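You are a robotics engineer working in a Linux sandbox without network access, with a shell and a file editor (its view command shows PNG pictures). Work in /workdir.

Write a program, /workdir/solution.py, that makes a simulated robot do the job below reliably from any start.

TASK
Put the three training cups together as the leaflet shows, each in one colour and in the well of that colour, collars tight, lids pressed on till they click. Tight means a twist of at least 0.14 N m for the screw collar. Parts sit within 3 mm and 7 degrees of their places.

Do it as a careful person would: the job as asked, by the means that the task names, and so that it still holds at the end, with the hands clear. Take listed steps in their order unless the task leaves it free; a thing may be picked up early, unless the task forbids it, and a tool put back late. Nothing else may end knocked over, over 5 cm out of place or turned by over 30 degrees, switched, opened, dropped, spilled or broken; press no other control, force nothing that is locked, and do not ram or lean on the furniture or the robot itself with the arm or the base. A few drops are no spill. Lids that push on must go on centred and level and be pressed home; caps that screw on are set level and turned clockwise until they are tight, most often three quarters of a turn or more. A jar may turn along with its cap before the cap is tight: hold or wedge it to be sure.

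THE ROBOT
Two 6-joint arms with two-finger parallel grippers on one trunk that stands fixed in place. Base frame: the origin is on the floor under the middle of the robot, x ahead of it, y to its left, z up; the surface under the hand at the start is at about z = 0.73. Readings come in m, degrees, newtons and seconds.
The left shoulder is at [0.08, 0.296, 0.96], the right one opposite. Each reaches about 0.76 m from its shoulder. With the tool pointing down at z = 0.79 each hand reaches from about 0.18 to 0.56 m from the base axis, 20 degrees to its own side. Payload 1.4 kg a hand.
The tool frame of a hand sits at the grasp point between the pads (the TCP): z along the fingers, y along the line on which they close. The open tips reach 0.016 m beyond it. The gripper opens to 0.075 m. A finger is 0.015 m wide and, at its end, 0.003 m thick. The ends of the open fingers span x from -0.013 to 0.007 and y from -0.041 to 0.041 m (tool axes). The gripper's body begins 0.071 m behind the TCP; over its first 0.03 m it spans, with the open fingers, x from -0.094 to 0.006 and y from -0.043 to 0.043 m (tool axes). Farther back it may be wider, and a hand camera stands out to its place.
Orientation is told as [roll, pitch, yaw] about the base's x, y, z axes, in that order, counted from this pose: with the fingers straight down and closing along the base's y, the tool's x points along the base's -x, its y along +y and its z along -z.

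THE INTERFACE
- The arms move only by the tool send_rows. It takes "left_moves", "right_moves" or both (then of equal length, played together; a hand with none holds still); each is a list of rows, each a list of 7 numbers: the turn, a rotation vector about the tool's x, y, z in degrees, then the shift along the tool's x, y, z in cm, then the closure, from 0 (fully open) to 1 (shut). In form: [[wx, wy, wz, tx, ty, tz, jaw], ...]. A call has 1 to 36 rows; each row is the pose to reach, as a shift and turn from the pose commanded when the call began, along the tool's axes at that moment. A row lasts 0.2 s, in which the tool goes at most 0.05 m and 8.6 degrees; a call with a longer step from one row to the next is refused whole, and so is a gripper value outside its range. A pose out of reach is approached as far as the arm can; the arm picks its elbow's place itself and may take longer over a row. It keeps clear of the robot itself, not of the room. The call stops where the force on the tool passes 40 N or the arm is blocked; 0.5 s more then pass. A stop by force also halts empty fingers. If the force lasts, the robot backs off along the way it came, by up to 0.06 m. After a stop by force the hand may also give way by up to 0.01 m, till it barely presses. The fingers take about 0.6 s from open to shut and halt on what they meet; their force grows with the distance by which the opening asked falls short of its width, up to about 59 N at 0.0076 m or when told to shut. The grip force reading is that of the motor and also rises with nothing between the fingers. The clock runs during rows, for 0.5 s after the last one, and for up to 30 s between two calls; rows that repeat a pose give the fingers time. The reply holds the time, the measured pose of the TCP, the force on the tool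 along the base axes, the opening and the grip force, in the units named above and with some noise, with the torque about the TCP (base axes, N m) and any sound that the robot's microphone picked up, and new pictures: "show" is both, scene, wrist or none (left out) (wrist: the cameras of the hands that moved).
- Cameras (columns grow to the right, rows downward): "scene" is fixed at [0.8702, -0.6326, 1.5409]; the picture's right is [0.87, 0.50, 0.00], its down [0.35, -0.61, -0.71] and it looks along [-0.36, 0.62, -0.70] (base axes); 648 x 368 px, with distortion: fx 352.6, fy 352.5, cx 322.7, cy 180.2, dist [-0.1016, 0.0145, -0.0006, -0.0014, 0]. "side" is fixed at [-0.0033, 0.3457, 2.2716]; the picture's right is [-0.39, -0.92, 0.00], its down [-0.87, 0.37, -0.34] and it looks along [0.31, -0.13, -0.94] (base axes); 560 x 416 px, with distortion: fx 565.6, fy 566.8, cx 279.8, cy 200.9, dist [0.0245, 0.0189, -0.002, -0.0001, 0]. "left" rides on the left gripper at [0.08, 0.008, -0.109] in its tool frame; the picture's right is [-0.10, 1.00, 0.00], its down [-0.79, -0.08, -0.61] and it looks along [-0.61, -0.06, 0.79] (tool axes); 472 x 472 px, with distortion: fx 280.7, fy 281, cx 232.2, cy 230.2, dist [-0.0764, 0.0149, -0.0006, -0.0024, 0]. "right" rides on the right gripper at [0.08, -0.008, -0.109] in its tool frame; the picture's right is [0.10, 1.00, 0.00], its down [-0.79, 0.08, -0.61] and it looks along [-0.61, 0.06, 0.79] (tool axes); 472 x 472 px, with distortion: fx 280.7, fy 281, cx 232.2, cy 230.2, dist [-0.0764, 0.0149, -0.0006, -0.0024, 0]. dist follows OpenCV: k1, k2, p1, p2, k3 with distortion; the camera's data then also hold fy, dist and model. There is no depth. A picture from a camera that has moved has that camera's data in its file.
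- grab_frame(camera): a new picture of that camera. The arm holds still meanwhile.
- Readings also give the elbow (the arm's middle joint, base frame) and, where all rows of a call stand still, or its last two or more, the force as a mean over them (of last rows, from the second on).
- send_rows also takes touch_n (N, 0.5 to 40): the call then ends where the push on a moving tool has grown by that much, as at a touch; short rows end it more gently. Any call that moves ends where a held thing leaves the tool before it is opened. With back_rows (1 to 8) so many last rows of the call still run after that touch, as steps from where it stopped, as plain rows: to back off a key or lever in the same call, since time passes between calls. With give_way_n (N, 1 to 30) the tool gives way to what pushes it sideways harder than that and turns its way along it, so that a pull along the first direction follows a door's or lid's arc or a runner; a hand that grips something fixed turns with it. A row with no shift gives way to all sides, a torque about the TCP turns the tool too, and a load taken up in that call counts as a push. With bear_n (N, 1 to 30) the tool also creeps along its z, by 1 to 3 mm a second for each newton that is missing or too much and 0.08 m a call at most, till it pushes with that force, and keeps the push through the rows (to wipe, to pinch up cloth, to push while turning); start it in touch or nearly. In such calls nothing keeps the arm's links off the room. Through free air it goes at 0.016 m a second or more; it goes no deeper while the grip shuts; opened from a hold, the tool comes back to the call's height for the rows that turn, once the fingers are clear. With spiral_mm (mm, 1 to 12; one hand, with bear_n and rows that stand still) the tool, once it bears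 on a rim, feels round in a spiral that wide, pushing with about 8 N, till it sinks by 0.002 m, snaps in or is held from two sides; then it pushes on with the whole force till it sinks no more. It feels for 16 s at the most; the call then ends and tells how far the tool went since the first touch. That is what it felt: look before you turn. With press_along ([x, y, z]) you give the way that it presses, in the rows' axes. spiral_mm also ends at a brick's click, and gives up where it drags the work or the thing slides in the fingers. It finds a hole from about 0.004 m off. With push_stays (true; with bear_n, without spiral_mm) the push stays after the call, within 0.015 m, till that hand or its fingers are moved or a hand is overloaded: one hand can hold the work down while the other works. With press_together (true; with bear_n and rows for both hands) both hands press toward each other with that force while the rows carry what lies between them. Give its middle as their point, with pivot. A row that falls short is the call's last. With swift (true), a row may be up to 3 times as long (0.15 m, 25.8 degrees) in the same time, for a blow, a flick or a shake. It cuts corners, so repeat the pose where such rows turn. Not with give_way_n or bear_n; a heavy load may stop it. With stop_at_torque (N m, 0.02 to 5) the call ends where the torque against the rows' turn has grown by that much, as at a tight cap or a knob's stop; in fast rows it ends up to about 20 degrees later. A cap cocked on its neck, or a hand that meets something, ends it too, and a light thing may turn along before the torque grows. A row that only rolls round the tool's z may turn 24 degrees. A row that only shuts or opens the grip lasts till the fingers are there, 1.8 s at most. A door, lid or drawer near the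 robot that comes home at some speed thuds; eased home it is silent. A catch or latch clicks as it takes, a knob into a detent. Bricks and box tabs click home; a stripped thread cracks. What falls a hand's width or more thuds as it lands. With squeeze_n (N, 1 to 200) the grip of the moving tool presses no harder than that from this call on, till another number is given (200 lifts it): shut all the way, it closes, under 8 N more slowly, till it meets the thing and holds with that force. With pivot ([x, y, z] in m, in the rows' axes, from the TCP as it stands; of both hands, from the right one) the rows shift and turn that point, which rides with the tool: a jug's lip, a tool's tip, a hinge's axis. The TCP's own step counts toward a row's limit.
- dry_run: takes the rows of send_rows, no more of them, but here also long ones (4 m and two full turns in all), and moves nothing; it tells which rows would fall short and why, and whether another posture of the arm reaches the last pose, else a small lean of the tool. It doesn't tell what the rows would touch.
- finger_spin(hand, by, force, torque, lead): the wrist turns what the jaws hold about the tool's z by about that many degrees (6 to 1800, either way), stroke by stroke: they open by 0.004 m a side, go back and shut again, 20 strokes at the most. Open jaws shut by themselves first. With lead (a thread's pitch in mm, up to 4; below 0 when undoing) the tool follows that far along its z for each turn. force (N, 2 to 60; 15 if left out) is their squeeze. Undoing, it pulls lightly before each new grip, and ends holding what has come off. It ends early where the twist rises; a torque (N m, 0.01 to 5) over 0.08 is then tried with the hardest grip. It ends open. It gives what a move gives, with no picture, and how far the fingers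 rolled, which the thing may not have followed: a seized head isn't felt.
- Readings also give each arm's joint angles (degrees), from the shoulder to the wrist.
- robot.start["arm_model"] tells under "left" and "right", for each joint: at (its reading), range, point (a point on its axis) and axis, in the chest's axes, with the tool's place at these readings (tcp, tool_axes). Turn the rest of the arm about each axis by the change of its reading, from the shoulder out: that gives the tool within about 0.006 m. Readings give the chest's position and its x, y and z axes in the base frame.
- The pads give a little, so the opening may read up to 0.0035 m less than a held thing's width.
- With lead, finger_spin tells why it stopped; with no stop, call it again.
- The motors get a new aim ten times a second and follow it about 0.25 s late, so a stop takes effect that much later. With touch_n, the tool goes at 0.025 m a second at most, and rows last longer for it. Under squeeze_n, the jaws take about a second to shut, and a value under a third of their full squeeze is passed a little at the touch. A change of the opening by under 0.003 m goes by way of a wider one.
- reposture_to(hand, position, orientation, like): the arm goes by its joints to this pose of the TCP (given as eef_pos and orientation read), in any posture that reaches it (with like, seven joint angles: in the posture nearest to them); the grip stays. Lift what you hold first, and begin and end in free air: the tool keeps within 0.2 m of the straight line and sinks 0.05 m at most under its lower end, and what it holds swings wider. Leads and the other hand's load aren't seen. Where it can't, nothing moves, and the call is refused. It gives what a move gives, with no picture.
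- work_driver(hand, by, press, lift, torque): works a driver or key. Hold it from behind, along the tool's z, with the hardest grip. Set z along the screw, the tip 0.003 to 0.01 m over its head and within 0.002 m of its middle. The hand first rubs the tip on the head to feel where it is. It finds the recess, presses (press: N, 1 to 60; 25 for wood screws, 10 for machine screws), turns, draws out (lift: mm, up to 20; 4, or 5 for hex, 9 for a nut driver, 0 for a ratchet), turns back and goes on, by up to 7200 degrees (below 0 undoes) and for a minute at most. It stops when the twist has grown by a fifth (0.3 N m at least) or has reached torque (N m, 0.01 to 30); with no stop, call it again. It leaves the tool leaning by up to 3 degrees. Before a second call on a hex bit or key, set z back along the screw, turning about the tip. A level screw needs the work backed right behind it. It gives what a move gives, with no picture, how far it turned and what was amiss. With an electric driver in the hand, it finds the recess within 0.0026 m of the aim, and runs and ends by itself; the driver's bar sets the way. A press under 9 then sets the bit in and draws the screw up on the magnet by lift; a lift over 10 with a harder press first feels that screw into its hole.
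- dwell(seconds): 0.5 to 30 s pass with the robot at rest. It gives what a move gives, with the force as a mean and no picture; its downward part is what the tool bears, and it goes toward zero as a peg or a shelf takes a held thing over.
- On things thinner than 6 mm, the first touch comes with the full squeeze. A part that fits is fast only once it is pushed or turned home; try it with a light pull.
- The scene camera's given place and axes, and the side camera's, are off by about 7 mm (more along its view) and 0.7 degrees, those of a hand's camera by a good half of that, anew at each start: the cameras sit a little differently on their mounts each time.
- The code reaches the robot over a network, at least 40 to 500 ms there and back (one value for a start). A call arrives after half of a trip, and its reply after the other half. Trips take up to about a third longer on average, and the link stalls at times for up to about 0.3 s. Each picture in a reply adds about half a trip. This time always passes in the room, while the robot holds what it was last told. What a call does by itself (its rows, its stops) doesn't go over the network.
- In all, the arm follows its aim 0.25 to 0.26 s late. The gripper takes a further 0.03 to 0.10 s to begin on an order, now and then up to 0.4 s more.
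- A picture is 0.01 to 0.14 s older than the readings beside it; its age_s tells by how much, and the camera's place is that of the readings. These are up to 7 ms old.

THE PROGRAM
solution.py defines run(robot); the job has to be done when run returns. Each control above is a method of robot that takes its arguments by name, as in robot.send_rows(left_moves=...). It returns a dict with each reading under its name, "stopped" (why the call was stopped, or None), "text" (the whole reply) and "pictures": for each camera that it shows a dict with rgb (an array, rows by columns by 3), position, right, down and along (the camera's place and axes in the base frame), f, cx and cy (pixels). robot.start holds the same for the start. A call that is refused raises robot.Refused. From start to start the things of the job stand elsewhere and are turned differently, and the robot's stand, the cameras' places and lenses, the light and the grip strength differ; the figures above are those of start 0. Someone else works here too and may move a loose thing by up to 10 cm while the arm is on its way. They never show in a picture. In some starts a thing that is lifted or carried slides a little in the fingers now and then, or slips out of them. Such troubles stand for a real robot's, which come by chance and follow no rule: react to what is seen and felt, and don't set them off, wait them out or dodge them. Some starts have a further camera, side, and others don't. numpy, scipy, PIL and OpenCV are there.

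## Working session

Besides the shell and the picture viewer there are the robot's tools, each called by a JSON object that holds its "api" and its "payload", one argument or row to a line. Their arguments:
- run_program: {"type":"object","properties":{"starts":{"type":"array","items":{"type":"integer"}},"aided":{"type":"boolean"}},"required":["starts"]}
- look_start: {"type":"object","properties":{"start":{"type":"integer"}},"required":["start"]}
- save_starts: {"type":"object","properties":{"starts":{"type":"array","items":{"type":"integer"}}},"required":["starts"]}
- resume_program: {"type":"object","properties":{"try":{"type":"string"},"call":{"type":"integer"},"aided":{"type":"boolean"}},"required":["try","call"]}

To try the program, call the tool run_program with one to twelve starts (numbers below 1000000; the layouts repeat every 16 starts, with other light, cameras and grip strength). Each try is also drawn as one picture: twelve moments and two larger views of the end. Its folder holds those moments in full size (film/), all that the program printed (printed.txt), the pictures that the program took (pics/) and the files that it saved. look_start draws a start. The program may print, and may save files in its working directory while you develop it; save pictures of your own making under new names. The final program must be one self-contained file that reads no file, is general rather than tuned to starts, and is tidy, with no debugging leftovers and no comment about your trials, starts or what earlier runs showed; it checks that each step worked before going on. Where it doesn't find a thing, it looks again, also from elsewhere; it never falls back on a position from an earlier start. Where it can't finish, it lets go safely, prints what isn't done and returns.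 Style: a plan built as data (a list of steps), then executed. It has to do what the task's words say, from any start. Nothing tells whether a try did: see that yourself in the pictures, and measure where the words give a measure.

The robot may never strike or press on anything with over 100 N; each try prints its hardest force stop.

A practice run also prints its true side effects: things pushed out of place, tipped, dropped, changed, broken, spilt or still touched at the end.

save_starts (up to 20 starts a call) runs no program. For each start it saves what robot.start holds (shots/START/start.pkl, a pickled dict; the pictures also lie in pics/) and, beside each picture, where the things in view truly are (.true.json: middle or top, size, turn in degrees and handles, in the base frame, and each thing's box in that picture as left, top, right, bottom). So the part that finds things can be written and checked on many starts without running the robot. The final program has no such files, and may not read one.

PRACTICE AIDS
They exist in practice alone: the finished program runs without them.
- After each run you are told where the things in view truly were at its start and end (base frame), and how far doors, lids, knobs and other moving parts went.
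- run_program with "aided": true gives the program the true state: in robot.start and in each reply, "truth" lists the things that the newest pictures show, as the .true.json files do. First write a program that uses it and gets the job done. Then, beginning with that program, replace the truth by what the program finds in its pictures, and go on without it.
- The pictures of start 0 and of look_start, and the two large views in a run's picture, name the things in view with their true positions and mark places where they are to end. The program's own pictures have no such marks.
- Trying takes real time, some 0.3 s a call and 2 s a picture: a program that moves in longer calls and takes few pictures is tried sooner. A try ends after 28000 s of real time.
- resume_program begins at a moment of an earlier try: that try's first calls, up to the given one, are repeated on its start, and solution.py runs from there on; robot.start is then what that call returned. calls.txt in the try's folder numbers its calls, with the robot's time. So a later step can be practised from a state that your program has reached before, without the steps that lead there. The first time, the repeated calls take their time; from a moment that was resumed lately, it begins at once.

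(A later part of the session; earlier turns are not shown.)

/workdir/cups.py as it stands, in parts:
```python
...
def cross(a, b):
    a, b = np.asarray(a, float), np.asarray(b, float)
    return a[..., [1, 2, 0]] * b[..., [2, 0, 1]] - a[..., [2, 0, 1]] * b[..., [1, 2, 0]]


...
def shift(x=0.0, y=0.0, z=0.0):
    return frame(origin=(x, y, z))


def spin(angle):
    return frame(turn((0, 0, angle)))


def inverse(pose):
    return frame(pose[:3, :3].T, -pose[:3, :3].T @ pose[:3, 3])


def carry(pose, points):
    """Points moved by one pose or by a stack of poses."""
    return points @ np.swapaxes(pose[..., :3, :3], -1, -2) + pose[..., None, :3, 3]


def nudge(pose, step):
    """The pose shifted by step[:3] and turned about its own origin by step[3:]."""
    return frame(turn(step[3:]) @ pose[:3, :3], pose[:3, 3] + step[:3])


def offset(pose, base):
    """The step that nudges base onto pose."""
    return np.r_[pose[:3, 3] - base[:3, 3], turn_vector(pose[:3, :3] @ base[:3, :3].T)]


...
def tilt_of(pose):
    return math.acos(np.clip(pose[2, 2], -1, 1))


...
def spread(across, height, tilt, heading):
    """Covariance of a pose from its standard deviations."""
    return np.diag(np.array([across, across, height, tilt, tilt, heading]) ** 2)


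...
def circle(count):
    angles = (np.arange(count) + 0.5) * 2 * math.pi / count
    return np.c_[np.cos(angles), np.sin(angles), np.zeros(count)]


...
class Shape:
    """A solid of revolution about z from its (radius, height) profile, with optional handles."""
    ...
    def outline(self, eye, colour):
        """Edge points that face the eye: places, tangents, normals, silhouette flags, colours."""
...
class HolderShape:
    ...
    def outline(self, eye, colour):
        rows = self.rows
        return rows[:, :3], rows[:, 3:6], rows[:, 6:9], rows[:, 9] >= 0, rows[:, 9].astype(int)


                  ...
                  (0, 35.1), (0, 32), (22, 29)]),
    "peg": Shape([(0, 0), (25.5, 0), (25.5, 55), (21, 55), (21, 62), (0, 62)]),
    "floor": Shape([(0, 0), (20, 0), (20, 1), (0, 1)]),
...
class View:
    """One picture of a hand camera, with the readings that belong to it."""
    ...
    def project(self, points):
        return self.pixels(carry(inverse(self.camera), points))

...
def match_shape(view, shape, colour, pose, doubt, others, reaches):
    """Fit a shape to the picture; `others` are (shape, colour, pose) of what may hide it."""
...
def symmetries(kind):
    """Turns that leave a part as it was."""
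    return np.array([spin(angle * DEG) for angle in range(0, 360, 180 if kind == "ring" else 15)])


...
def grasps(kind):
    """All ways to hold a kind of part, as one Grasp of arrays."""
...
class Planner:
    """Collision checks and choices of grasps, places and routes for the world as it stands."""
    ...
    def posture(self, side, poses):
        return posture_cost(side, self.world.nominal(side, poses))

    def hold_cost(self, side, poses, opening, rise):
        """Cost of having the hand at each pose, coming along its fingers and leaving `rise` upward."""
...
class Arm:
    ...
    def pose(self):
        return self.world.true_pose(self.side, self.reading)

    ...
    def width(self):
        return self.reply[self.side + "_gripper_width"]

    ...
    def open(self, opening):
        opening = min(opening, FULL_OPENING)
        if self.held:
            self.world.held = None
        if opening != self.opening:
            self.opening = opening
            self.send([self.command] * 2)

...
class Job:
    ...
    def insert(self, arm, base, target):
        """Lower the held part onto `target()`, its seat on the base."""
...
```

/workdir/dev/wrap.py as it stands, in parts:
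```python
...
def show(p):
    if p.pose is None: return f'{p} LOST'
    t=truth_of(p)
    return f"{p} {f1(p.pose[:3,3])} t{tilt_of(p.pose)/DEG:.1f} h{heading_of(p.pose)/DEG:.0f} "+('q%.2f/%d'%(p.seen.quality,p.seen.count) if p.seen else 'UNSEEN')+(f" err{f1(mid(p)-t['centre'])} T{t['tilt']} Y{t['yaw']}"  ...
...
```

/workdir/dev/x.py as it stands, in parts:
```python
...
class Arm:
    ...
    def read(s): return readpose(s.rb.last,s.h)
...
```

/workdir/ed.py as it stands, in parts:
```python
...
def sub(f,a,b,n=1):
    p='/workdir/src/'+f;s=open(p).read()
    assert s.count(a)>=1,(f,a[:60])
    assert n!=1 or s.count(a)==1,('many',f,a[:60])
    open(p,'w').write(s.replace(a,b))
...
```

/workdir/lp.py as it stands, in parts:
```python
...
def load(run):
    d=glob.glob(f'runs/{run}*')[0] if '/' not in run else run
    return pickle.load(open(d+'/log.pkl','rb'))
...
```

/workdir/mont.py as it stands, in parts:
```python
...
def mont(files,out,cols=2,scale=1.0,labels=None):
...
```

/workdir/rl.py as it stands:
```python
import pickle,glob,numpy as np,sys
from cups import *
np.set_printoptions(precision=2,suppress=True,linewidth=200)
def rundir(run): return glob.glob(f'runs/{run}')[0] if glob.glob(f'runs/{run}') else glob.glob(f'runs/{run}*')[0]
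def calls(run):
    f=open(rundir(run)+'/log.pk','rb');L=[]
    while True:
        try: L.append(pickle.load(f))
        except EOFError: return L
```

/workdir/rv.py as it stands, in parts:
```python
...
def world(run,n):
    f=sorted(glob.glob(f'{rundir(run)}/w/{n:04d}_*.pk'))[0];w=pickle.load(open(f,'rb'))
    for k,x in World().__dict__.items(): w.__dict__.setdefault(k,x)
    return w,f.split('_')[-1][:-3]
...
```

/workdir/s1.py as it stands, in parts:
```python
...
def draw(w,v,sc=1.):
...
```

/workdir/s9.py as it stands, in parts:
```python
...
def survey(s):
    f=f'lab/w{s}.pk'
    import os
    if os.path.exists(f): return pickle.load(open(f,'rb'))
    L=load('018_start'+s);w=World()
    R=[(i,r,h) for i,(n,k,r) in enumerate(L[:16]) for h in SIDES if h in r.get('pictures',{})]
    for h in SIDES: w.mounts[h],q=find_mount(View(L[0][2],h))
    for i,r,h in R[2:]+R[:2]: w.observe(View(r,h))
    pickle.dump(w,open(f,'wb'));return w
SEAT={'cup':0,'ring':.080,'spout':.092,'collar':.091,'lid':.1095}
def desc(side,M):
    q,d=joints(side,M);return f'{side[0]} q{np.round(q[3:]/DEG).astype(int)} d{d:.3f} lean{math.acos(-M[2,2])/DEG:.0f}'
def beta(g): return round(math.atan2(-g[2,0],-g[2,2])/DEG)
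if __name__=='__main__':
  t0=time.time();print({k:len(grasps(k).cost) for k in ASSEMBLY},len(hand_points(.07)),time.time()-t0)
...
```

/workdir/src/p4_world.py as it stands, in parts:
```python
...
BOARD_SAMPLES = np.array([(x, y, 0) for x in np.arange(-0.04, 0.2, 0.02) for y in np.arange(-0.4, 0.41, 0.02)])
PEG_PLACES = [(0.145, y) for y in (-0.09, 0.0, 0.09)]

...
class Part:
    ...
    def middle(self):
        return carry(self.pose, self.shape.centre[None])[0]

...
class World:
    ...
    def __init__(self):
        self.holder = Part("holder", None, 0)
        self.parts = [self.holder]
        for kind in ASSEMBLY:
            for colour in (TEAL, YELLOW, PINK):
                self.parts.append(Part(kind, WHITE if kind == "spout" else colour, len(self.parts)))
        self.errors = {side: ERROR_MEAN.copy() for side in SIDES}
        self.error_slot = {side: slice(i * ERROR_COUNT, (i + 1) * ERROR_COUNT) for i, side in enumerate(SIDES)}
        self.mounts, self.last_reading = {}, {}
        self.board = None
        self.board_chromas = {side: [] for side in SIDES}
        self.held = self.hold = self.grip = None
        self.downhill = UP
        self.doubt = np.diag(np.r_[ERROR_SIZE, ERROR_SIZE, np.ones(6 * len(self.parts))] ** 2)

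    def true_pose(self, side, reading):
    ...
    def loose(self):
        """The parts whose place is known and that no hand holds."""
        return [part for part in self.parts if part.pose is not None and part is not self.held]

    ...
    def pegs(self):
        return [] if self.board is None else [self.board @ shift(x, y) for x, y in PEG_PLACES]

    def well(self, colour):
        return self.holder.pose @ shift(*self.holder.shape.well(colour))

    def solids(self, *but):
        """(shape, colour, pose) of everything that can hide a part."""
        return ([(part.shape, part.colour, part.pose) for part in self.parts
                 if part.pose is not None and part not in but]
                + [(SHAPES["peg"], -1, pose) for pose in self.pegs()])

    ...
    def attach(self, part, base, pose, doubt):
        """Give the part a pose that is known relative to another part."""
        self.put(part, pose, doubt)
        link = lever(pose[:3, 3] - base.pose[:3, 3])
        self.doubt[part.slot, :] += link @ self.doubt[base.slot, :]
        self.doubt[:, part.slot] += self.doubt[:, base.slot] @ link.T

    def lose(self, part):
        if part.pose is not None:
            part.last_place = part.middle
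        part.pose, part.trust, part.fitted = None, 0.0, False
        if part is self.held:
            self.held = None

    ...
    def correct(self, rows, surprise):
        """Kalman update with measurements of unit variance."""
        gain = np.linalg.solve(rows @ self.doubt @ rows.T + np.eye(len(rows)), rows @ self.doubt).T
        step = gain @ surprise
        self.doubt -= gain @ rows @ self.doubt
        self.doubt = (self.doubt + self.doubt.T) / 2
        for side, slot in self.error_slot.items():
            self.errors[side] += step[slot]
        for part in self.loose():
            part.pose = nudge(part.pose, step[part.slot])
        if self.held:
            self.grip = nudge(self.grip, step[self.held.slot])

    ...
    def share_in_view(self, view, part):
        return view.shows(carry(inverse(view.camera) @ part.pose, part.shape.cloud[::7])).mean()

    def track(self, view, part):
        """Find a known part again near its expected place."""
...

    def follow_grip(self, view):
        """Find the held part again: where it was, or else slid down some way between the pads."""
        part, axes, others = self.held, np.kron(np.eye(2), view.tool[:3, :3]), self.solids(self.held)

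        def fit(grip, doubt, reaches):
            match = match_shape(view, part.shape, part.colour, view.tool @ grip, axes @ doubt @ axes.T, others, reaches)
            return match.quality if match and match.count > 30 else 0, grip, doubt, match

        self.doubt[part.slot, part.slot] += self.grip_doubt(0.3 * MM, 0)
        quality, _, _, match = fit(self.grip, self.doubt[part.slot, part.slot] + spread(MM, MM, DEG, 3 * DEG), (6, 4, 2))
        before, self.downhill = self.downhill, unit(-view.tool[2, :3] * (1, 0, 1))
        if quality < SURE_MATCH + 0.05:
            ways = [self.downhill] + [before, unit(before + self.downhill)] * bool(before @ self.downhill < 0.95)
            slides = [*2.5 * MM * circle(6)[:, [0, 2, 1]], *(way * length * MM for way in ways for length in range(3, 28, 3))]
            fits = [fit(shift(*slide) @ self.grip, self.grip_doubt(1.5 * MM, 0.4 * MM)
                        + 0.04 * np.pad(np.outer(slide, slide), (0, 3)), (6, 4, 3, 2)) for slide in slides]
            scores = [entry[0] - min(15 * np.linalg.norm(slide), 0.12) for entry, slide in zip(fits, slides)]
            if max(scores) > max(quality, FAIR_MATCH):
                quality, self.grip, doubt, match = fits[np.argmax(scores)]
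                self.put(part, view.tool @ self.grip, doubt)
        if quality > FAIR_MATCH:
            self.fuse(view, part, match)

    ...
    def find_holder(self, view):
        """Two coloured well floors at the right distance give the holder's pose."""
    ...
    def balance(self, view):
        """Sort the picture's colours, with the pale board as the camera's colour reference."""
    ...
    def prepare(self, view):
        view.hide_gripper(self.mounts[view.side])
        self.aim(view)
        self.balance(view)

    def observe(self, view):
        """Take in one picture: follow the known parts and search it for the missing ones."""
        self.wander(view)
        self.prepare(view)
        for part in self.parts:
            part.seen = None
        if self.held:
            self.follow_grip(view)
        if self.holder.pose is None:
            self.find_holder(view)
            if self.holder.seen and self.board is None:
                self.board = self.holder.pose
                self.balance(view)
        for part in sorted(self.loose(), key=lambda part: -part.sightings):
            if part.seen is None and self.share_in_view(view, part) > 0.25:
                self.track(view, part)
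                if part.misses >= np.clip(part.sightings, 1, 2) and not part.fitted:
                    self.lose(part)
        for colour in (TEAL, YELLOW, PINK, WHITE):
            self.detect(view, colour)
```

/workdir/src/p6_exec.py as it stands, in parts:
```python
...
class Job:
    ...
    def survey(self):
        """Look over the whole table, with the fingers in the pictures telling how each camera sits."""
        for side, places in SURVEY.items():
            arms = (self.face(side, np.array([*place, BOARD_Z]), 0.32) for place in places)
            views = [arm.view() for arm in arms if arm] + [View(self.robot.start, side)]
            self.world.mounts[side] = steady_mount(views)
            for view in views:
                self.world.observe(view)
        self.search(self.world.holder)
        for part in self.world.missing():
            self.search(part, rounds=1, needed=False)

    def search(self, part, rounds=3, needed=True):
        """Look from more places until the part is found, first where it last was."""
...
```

View /workdir/v/a.png

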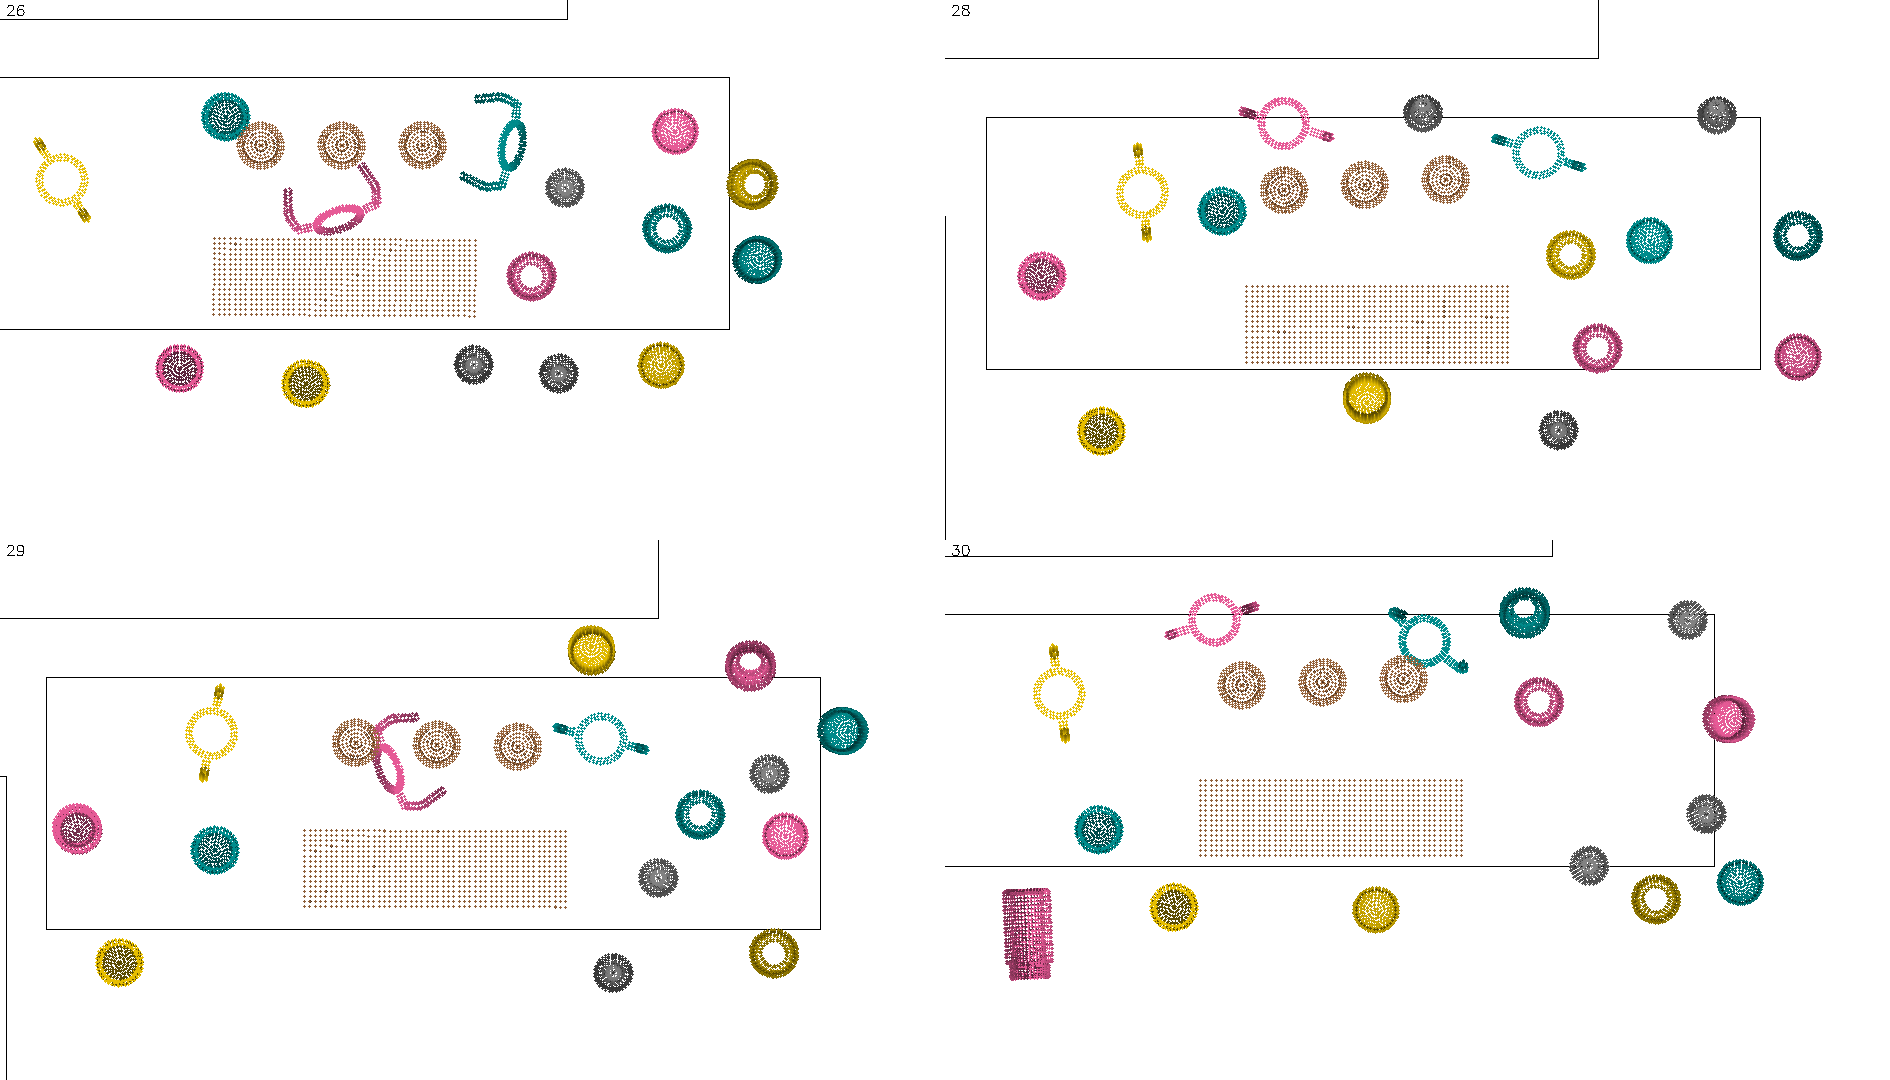

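```bash
cd /workdir && export OMP_NUM_THREADS=1 OPENBLAS_NUM_THREADS=1; cat > pg.py <<'EOF'
from s9 import *
ims=[]
for s in sys.argv[1].split(','):
    w=survey(s);L=load('018_start'+s)
    R=[(r,h) for n,k,r in L[:16] for h in SIDES if h in r.get('pictures',{})];best=[]
    for r,h in R:
        v=View(r,h);w.prepare(v);U=v.project(np.array([p[:3,3] for p in w.pegs()]));d=np.linalg.norm(U.mean(0)-(236,170))
        im=draw(w,v,1.3)
        for p in w.pegs():
            e=v.outline(SHAPES['peg'],-1,p,[])
            for u in v.project(carry(p,e.points)) if len(e.points) else []: cv2.circle(im,tuple(np.round((u+.5)*1.3-.5).astype(int)),1,(0,255,0),-1)
        cv2.putText(im,s,(3,14),0,.5,(255,255,255));best.append((d,im))
    ims+=[im for d,im in sorted(best,key=lambda b:b[0])[:2]]
mont(ims,'v/a.png',3,1)
EOF
python3 pg.py 26,29,30
```

```text
(no output)
```

View /workdir/v/a.png

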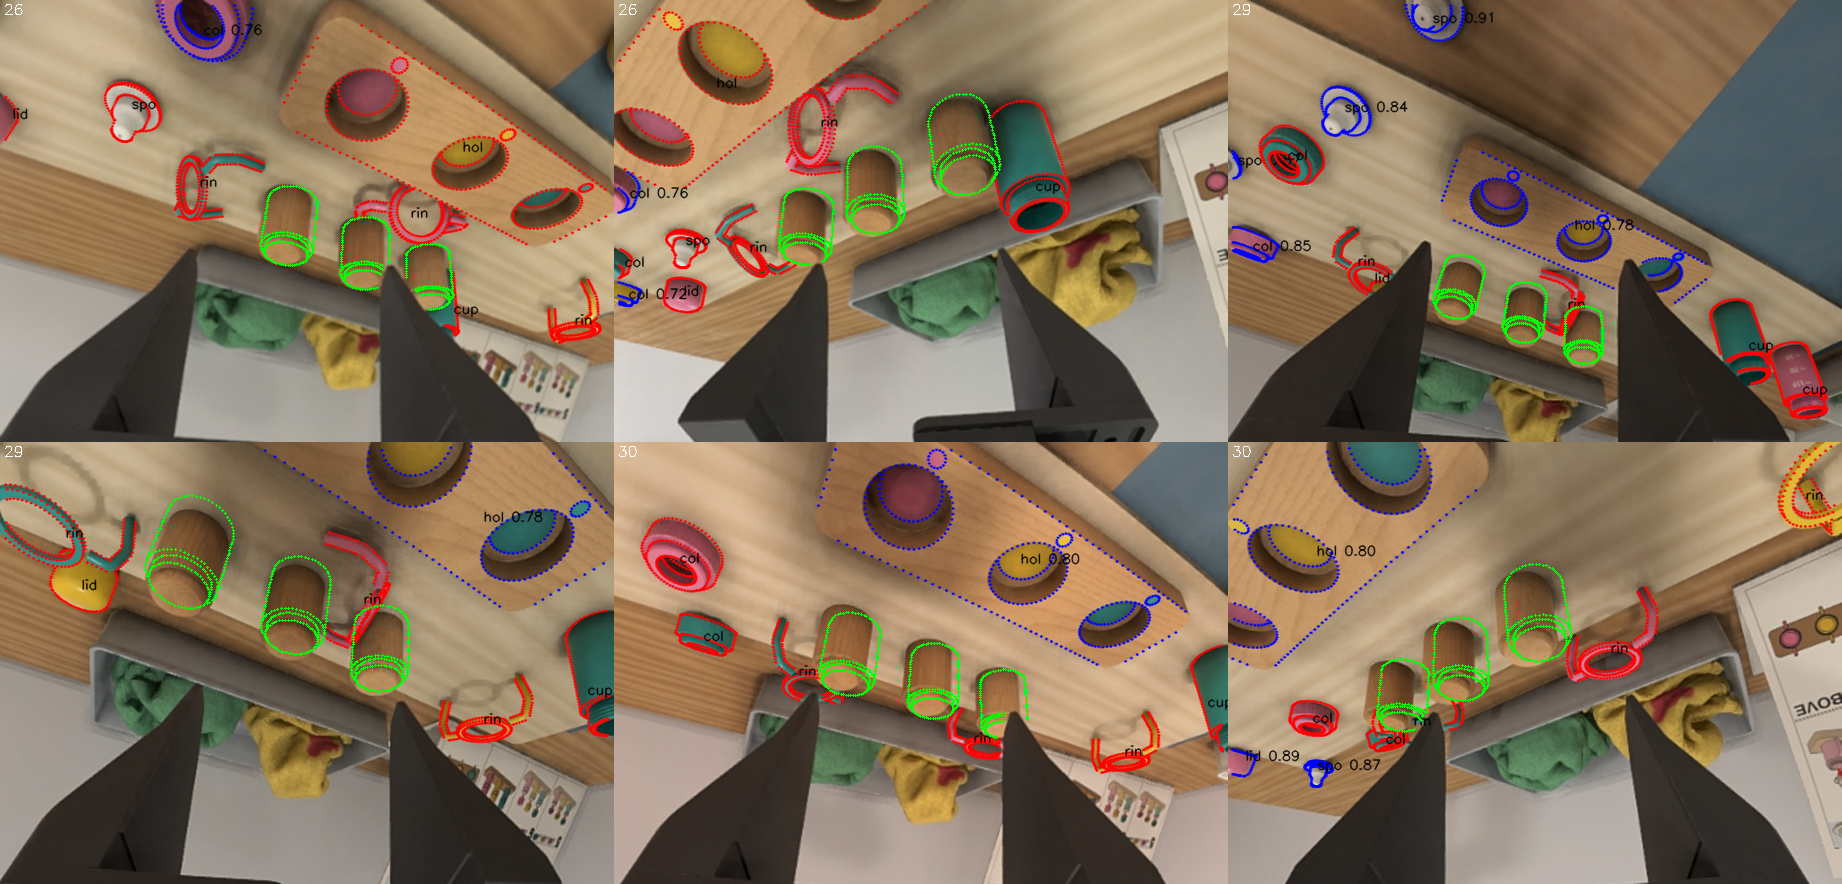

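```bash
cd /workdir && export OMP_NUM_THREADS=1 OPENBLAS_NUM_THREADS=1; cat > pg2.py <<'EOF'
from s9 import *
D=[]
for s in sys.argv[1].split(','):
    w=survey(s);L=load('018_start'+s)
    print(s,'board-holder',offset(w.board,w.holder.pose)*[1000,1000,1000,57,57,57])
    for r,h in [(r,h) for n,k,r in L[:16] for h in SIDES if h in r.get('pictures',{})]:
        v=View(r,h);w.observe(v)
        if w.holder.seen and w.holder.seen.count>100: D.append((s,v,w.holder.pose.copy(),[x for x in w.solids() if x[1]!=-1]))
for R,Hh,c in ((25.5,62,4),(24,62,4),(23,62,4),(22,62,4),(23,60,4),(24,60,4),(24,60,2.5),(25,60,3),(24,58,3)):
    sh=Shape([(0,0),(R,0),(R,Hh-c),(R-c,Hh),(0,Hh)]);Q=[];out={}
    for s,v,H,oth in D:
        for x,y in PEG_PLACES:
            P=H@shift(x,y)
            if np.linalg.norm(P[:3,3]-v.camera[:3,3])>.38: continue
            m=match_shape(v,sh,-1,P,spread(6*MM,.1*MM,.1*DEG,DEG),oth,(8,5,3,2))
            if m and m.count>50: Q.append(m.quality);out.setdefault((s,y),[]).append([*(inverse(H)@m.pose)[:2,3]*1000,m.quality])
    print(R,Hh,c,len(Q),np.mean(Q).round(3),[np.median(sum((v for k,v in out.items() if k[1]==y),[]),0).round(1).tolist() for _,y in PEG_PLACES])
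    if (R,Hh,c)==(24,60,4):
        for k,v in out.items(): print('   ',k,np.median(v,0))
EOF
python3 -c "
import numpy as np; np.set_printoptions(precision=1,suppress=True)
import sys; sys.argv=['x','17,20,26,28,29,30']; exec(open('pg2.py').read())"
```

```text
17 board-holder [ 2.1 -1.6  0.3  0.  -0.  -0.9]
20 board-holder [ 0.9 -0.   0.2  0.  -0.   1.3]
26 board-holder [ 1.7  2.8  0.1  0.  -0.   0.5]
28 board-holder [10.5  4.6  0.3  0.  -0.   3.7]
29 board-holder [-7.1  1.7  0.   0.  -0.  -1.3]
30 board-holder [ 6.   3.6  0.1  0.  -0.   2.3]
25.5 62 4 4 0.638 [[147.9, -90.2, 0.7], [147.1, -1.6, 0.7], [147.5, 90.3, 0.6]]
24 62 4 4 0.689 [[145.7, -90.4, 0.8], [145.9, -0.1, 0.8], [145.7, 90.3, 0.6]]
23 62 4 4 0.494 [[144.6, -90.9, 0.5], [144.4, -0.2, 0.5], [144.5, 89.5, 0.5]]
22 62 4 4 0.485 [[143.8, -88.5, 0.5], [143.4, -1.0, 0.5], [143.6, 88.9, 0.5]]
23 60 4 4 0.482 [[144.8, -91.5, 0.5], [144.3, -0.2, 0.5], [144.4, 89.6, 0.5]]
24 60 4 4 0.627 [[145.7, -90.4, 0.7], [145.8, -0.1, 0.7], [145.7, 90.3, 0.6]]
    ('26', 0.0) [145.8  -0.1   0.7]
    ('26', 0.09) [145.9  90.5   0.5]
    ('30', 0.09) [145.5  90.2   0.7]
    ('30', -0.09) [145.7 -90.4   0.7]
24 60 2.5 4 0.675 [[145.7, -90.4, 0.8], [145.9, -0.0, 0.7], [145.7, 90.3, 0.6]]
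25 60 3 4 0.698 [[147.3, -90.0, 0.7], [147.1, -1.0, 0.8], [147.0, 90.1, 0.6]]
24 58 3 4 0.63 [[145.6, -90.4, 0.7], [145.8, -0.0, 0.7], [145.7, 90.4, 0.6]]
```

```bash
cd /workdir && export OMP_NUM_THREADS=1 OPENBLAS_NUM_THREADS=1; grep -n "board\b" src/p4_world.py src/p5_plan.py src/p6_exec.py dev/wrap.py; python3 - <<'EOF'
from ed import *
sub(S,'''"peg": Shape([(0, 0), (25.5, 0), (25.5, 55), (21, 55), (21, 62), (0, 62)]),''','''"peg": Shape([(0, 0), (24.5, 0), (24.5, 58), (21.5, 61), (0, 61)]),''')
sub(W,"PEG_PLACES = [(0.145, y)","PEG_PLACES = [(0.146, y)")
sub(W,'''        self.board = None
''','''        self.workplace, self.surveyed = Part("board", None, len(self.parts)), False
''')
sub(W,"np.ones(6 * len(self.parts))] ** 2)\n","""np.ones(6 * len(self.parts) + 6)] ** 2)

    @property
    def board(self):
        return self.workplace.pose
""")
sub(W,'''        for part in self.loose():
            part.pose = nudge(part.pose, step[part.slot])
''','''        for part in self.loose() + [self.workplace] * (self.board is not None):
            part.pose = nudge(part.pose, step[part.slot])
''')
sub(W,'''            self.find_holder(view)
            if self.holder.seen and self.board is None:
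                self.board = self.holder.pose
                self.balance(view)
''','''            self.find_holder(view)
        elif self.share_in_view(view, self.holder) > 0.15:
            self.follow(view, self.holder)
        if self.holder.seen and not self.surveyed:
            self.attach(self.workplace, self.holder, self.holder.pose, np.zeros((6, 6)))
            self.balance(view)
''')
sub(W,'''            if part.seen is None and self.share_in_view(view, part) > 0.25:
                self.track(view, part)
                if part.misses >= np.clip(part.sightings, 1, 2) and not part.fitted:
                    self.lose(part)
''','''            if part is not self.holder and self.share_in_view(view, part) > 0.25:
                self.follow(view, part)
''')
sub(W,'''    def follow_grip(self, view):''','''    def follow(self, view, part):
        """Track a part, and give it up as lost when it keeps failing to show."""
        self.track(view, part)
        if part.misses >= np.clip(part.sightings, 1, 2) and not part.fitted:
            self.lose(part)

    def follow_grip(self, view):''')
sub(X,'''        self.search(self.world.holder)
''','''        self.search(self.world.holder)
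        self.world.surveyed = True
''')
EOF
sh build.sh; rm -f lab/w*.pk; (python3 s9.py 17,20,21,23,24 > o1.txt & python3 s9.py 25,26,28,29,30 > o2.txt; wait); cat o1.txt o2.txt | grep -v stroke | cut -c1-150
```

```text
src/p4_world.py:58:        self.board = None
src/p4_world.py:87:        return [] if self.board is None else [self.board @ shift(x, y) for x, y in PEG_PLACES]
src/p4_world.py:99:        x, y = point[:2] if self.board is None else (point - self.board[:3, 3])[:2] + (0.48, 0)
src/p4_world.py:212:        """Height of what a thing at the point stands on; None in a well or near the board's edge."""
src/p4_world.py:213:        if self.board is None:
src/p4_world.py:218:        place = carry(inverse(self.board), point[None])[0, :2]
src/p4_world.py:395:        """Sort the picture's colours, with the pale board as the camera's colour reference."""
src/p4_world.py:397:        if self.board is not None and self.held is None:
src/p4_world.py:398:            points = carry(inverse(view.camera) @ self.board, BOARD_SAMPLES)
src/p4_world.py:421:            if self.holder.seen and self.board is None:
src/p4_world.py:422:                self.board = self.holder.pose
src/p5_plan.py:106:        if world.board is not None:
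src/p5_plan.py:107:            x, y = world.board[:2, 3]
src/p6_exec.py:260:        return shift(*over) @ spin(heading_of(world.holder.pose if world.holder.pose is not None else world.board) + math.pi / 2)
src/p6_exec.py:283:        """Work on a cup may shift it in its well, and the holder on the board."""
{'cup': 72, 'ring': 1713, 'spout': 72, 'collar': 144, 'lid': 144} 300 0.9368326663970947
== 17
   yellow cup [0.375 0.346 0.758] t91 l q[ 45  88 -10] d0.339 lean15 b105 w52 c9.0 [ 0.29 -0.05  0.76] 0.7s
   yellow cup [ 0.29  -0.049  0.756] t90 r q[ 72 100 -28] d0.476 lean20 b70 w52 c1.8 goal 0.1s
== 20
   pink ring [0.695 0.088 0.758] t71 l q[ 38  94 -25] d0.516 lean42 b90 w4 c20.4 [0.31 0.28 0.76] 8.8s
   pink ring [0.311 0.281 0.755] t65 r q[52 96 99] d0.499 lean14 b60 w8 c9.3 goal 6.2s
== 21
   teal cup [0.382 0.192 0.755] t90 r q[  30   99 -112] d0.446 lean19 b75 w52 c4.9 goal 0.1s
== 23
  FAIL there is no way to take the pink ring from where it lies [0.65  0.074 0.796] 0
== 24
   teal cup [0.376 0.409 0.755] t90 l q[  7  85 -32] d0.237 lean15 b75 w52 c8.9 [ 0.33 -0.23  0.76] 1.0s
   teal cup [ 0.33  -0.229  0.756] t90 r q[ 63 117 -37] d0.407 lean40 b50 w52 c0.9 goal 0.2s
{'cup': 72, 'ring': 1713, 'spout': 72, 'collar': 144, 'lid': 144} 300 0.889681339263916
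== 25
== 26
  FAIL there is no way to take the teal ring from where it lies [ 0.659 -0.047  0.767] 64
   pink ring [0.577 0.145 0.767] t65 l q[56 80 32] d0.500 lean14 b60 w8 c12.0 goal 4.9s
== 28
  FAIL there is no way to take the spout from where it lies [ 0.692 -0.01   0.737] 21
== 29
  FAIL there is no way to take the pink ring from where it lies [0.566 0.087 0.767] 64
== 30
   pink ring [0.731 0.222 0.79 ] t7 l q[ 14  56 -33] d0.492 lean54 b60 w8 c4.4 goal 0.4s
  FAIL there is no way to take the teal collar from where it lies [ 0.736 -0.123  0.74 ] 24
```

```bash
cd /workdir && export OMP_NUM_THREADS=1 OPENBLAS_NUM_THREADS=1; cat > s11.py <<'EOF'
from s9 import *
np.set_printoptions(precision=1,suppress=True,linewidth=200)
CASES=[('23',6),('26',4),('28',None),('29',6),('30',10),('20',6)]
def case(s,i):
    w=survey(s)
    p=w.parts[i] if i else min(w.parts[7:10],key=lambda p:np.linalg.norm(p.middle[:2]-(.69,-.01)))
    for q in w.parts[1:]:
        if q is not p and ASSEMBLY.index(q.kind)<ASSEMBLY.index(p.kind): q.pose=w.well((q.index-1)%3)@shift(z=SEAT[q.kind])@spin(math.pi/2)
    return w,p
if __name__=='__main__':
  rng=np.random.default_rng(0)
  for s,i in CASES:
    w,p=case(s,i);pl=Planner(w,p);print('==',s,p,p.pose[:3,3]*1000,'tilt',round(tilt_of(p.pose)/DEG))
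    g=grasps(p.kind);N=40000
    for slop in (0,12,25,35):
        k=rng.integers(len(g.cost),size=N);a=rng.uniform(-1,1,(N,3))*(8,8,8)*DEG
        sym=symmetries(p.kind)[rng.integers(len(symmetries(p.kind)),size=N)]
        sw=g.swivel[k];ax=cross(sw,(0,1,0));sl=rng.uniform(-1,1,N)*slop*DEG
        R=Rotation.from_rotvec(sw*a[:,:1]*(p.kind!='ring')+np.array([0,1,0])*a[:,1:2]*.4).as_matrix()@Rotation.from_rotvec(ax*sl[:,None]).as_matrix()
        M=np.tile(np.eye(4),(N,1,1));M[:,:3,:3]=R;M=shift(z=.009)@M@shift(z=-.009)
        T=p.pose@sym@g.pose[k]@M;out=[]
        for side in SIDES:
            c=np.full(N,np.inf)
            for o in np.unique(g.opening):
                m=g.opening[k]==o;c[m]=pl.hold_cost(side,T[m],o,LIFT)
            j=c.argmin();out.append(f'{side[0]} reach {np.isfinite(pl.posture(side,T)).sum()} free {np.isfinite(c).sum()}'+(f' best {c[j]:.1f} w{g.width[k[j]]*1000:.0f} slop{sl[j]/DEG:.0f} {desc(side,T[j])}' if np.isfinite(c[j]) else ''))
        print('  ',slop,*out,sep=' | ')
EOF
time python3 s11.py
```

```text
== 23 pink ring [650.2  74.2 796. ] tilt 0
   | 0 | l reach 2118 free 0 | r reach 1641 free 0
   | 12 | l reach 2164 free 13 best 1.2 w56 slop12 l q[27 81  8] d0.495 lean39 | r reach 1677 free 0
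   | 25 | l reach 2312 free 22 best 0.3 w56 slop22 l q[16 71 13] d0.480 lean46 | r reach 1624 free 0
   | 35 | l reach 2421 free 36 best 0.4 w56 slop23 l q[13 71 13] d0.476 lean48 | r reach 1575 free 0
== 26 teal ring [658.9 -46.8 766.7] tilt 64
   | 0 | l reach 2797 free 0 | r reach 4729 free 0
   | 12 | l reach 3051 free 14 best 0.4 w4 slop-11 l q[ -5 102  38] d0.478 lean58 | r reach 4613 free 12 best 1.3 w4 slop-11 r q[ 18 130   1] d0.505 lean58
   | 25 | l reach 3592 free 10 best 0.2 w4 slop-9 l q[ -3 100  37] d0.480 lean57 | r reach 4436 free 9 best 0.8 w56 slop24 r q[ 18  61 -10] d0.498 lean50
   | 35 | l reach 3739 free 9 best 0.2 w4 slop-8 l q[-5 99 37] d0.477 lean58 | r reach 4099 free 22 best 0.1 w4 slop-31 r q[  5 108 -13] d0.478 lean53
== 28 spout [691.8 -10.3 737.4] tilt 21
   | 0 | l reach 1087 free 0 | r reach 1143 free 1 best 3.3 w16 slop-0 r q[ 11 108  15] d0.510 lean56
   | 12 | l reach 1092 free 0 | r reach 1142 free 0
   | 25 | l reach 1182 free 1 best 3.1 w16 slop23 l q[18 88 32] d0.516 lean54 | r reach 1193 free 3 best 2.5 w16 slop24 r q[  9  82 -19] d0.507 lean55
   | 35 | l reach 1217 free 0 | r reach 1270 free 3 best 3.0 w16 slop20 r q[  6  80 -15] d0.504 lean56
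== 29 pink ring [566.1  87.1 767.3] tilt 64
   | 0 | l reach 5713 free 0 | r reach 3910 free 0
   | 12 | l reach 5711 free 0 | r reach 4099 free 0
   | 25 | l reach 5279 free 0 | r reach 4477 free 7 best 2.1 w8 slop-25 r q[37 75 82] d0.483 lean25
   | 35 | l reach 4874 free 0 | r reach 4696 free 5 best 2.1 w8 slop-24 r q[37 75 82] d0.483 lean25
== 30 teal collar [ 735.8 -123.2  739.7] tilt 24
   | 0 | l reach 0 free 0 | r reach 1280 free 0
   | 12 | l reach 0 free 0 | r reach 1193 free 0
   | 25 | l reach 0 free 0 | r reach 1217 free 0
   | 35 | l reach 0 free 0 | r reach 1367 free 0
== 20 pink ring [694.6  87.7 757.9] tilt 71
   | 0 | l reach 4463 free 0 | r reach 400 free 0
   | 12 | l reach 4658 free 3 best 2.2 w4 slop4 l q[ 38  97 -22] d0.517 lean42 | r reach 436 free 0
   | 25 | l reach 4745 free 5 best 2.2 w4 slop10 l q[ 23 101 -18] d0.507 lean46 | r reach 477 free 0
   | 35 | l reach 4815 free 5 best 2.2 w4 slop19 l q[ 28 109 -10] d0.514 lean47 | r reach 525 free 0
real	0m23.640s
user	0m22.184s
sys	0m0.698s
```

```bash
cd /workdir && export OMP_NUM_THREADS=1 OPENBLAS_NUM_THREADS=1; python3 - <<'EOF'
from rl import *
import os
for d in sorted(glob.glob('runs/02[0-3]_*')):
    if not os.path.exists(d+'/log.pk'): continue
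    L=calls(d[5:]);R=[]
    for n,k,r in L:
        for t in r.get('truth',[]):
            if t['name']!='handle ring' or t['centre'][2]>.79: continue
            c=np.array(t['centre'])
            for e in R:
                if np.linalg.norm(e[-1][1][:2]-c[:2])<.05:
                    if abs(e[-1][2]-t['tilt'])>15: e.append((r['time_s'],c,t['tilt']))
                    else: e.insert(len(e),(r['time_s'],c,t['tilt'])) if len(e)<2 or e[-2][2]-t['tilt']>15 or t['tilt']-e[-2][2]>15 else e.__setitem__(-1,(r['time_s'],c,t['tilt']))
                    break
            else: R.append([(r['time_s'],c,t['tilt'])])
    print(d[5:],'%.0fs'%L[-1][2]['time_s'],*['(%.2f %.2f) '%tuple(e[0][1][:2])+' '.join('%.0fs:%d'%(a[0],a[2]) for a in e[:5])+' |' for e in R[:3]])
EOF
```

```text
021_start0 722s (0.66 -0.07) 3s:7 252s:7 | (0.58 0.27) 3s:0 269s:0 274s:65 336s:67 | (0.34 0.17) 3s:0 455s:1 |
021_start3 387s (0.60 -0.10) 3s:0 387s:0 | (0.61 0.16) 3s:0 341s:0 345s:65 387s:65 | (0.60 -0.01) 3s:0 293s:1 |
021_start6 702s (0.36 -0.24) 3s:0 290s:2 | (0.65 0.09) 3s:7 341s:9 | (0.60 -0.06) 3s:0 397s:0 |
021_start9 562s (0.66 0.04) 3s:7 205s:9 | (0.65 0.30) 3s:59 242s:59 | (0.34 0.23) 3s:0 308s:6 |
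023_start0 1758s (0.66 -0.07) 3s:7 221s:7 | (0.58 0.27) 3s:0 273s:0 | (0.34 0.17) 3s:0 317s:1 |
023_start1 1284s (0.59 0.18) 4s:0 304s:0 | (0.60 0.08) 4s:0 417s:0 | (0.65 -0.04) 4s:0 326s:0 330s:76 1284s:76 |
023_start3 1874s (0.60 -0.10) 3s:0 334s:0 | (0.61 0.16) 3s:0 389s:1 | (0.60 -0.01) 3s:0 454s:0 |
023_start6 1265s (0.36 -0.24) 3s:0 228s:2 | (0.65 0.09) 3s:7 244s:7 247s:59 272s:62 | (0.60 -0.06) 3s:0 374s:0 |
023_start9 1282s (0.66 0.04) 3s:7 206s:8 | (0.65 0.30) 3s:59 259s:59 | (0.34 0.23) 3s:0 300s:2 |
```

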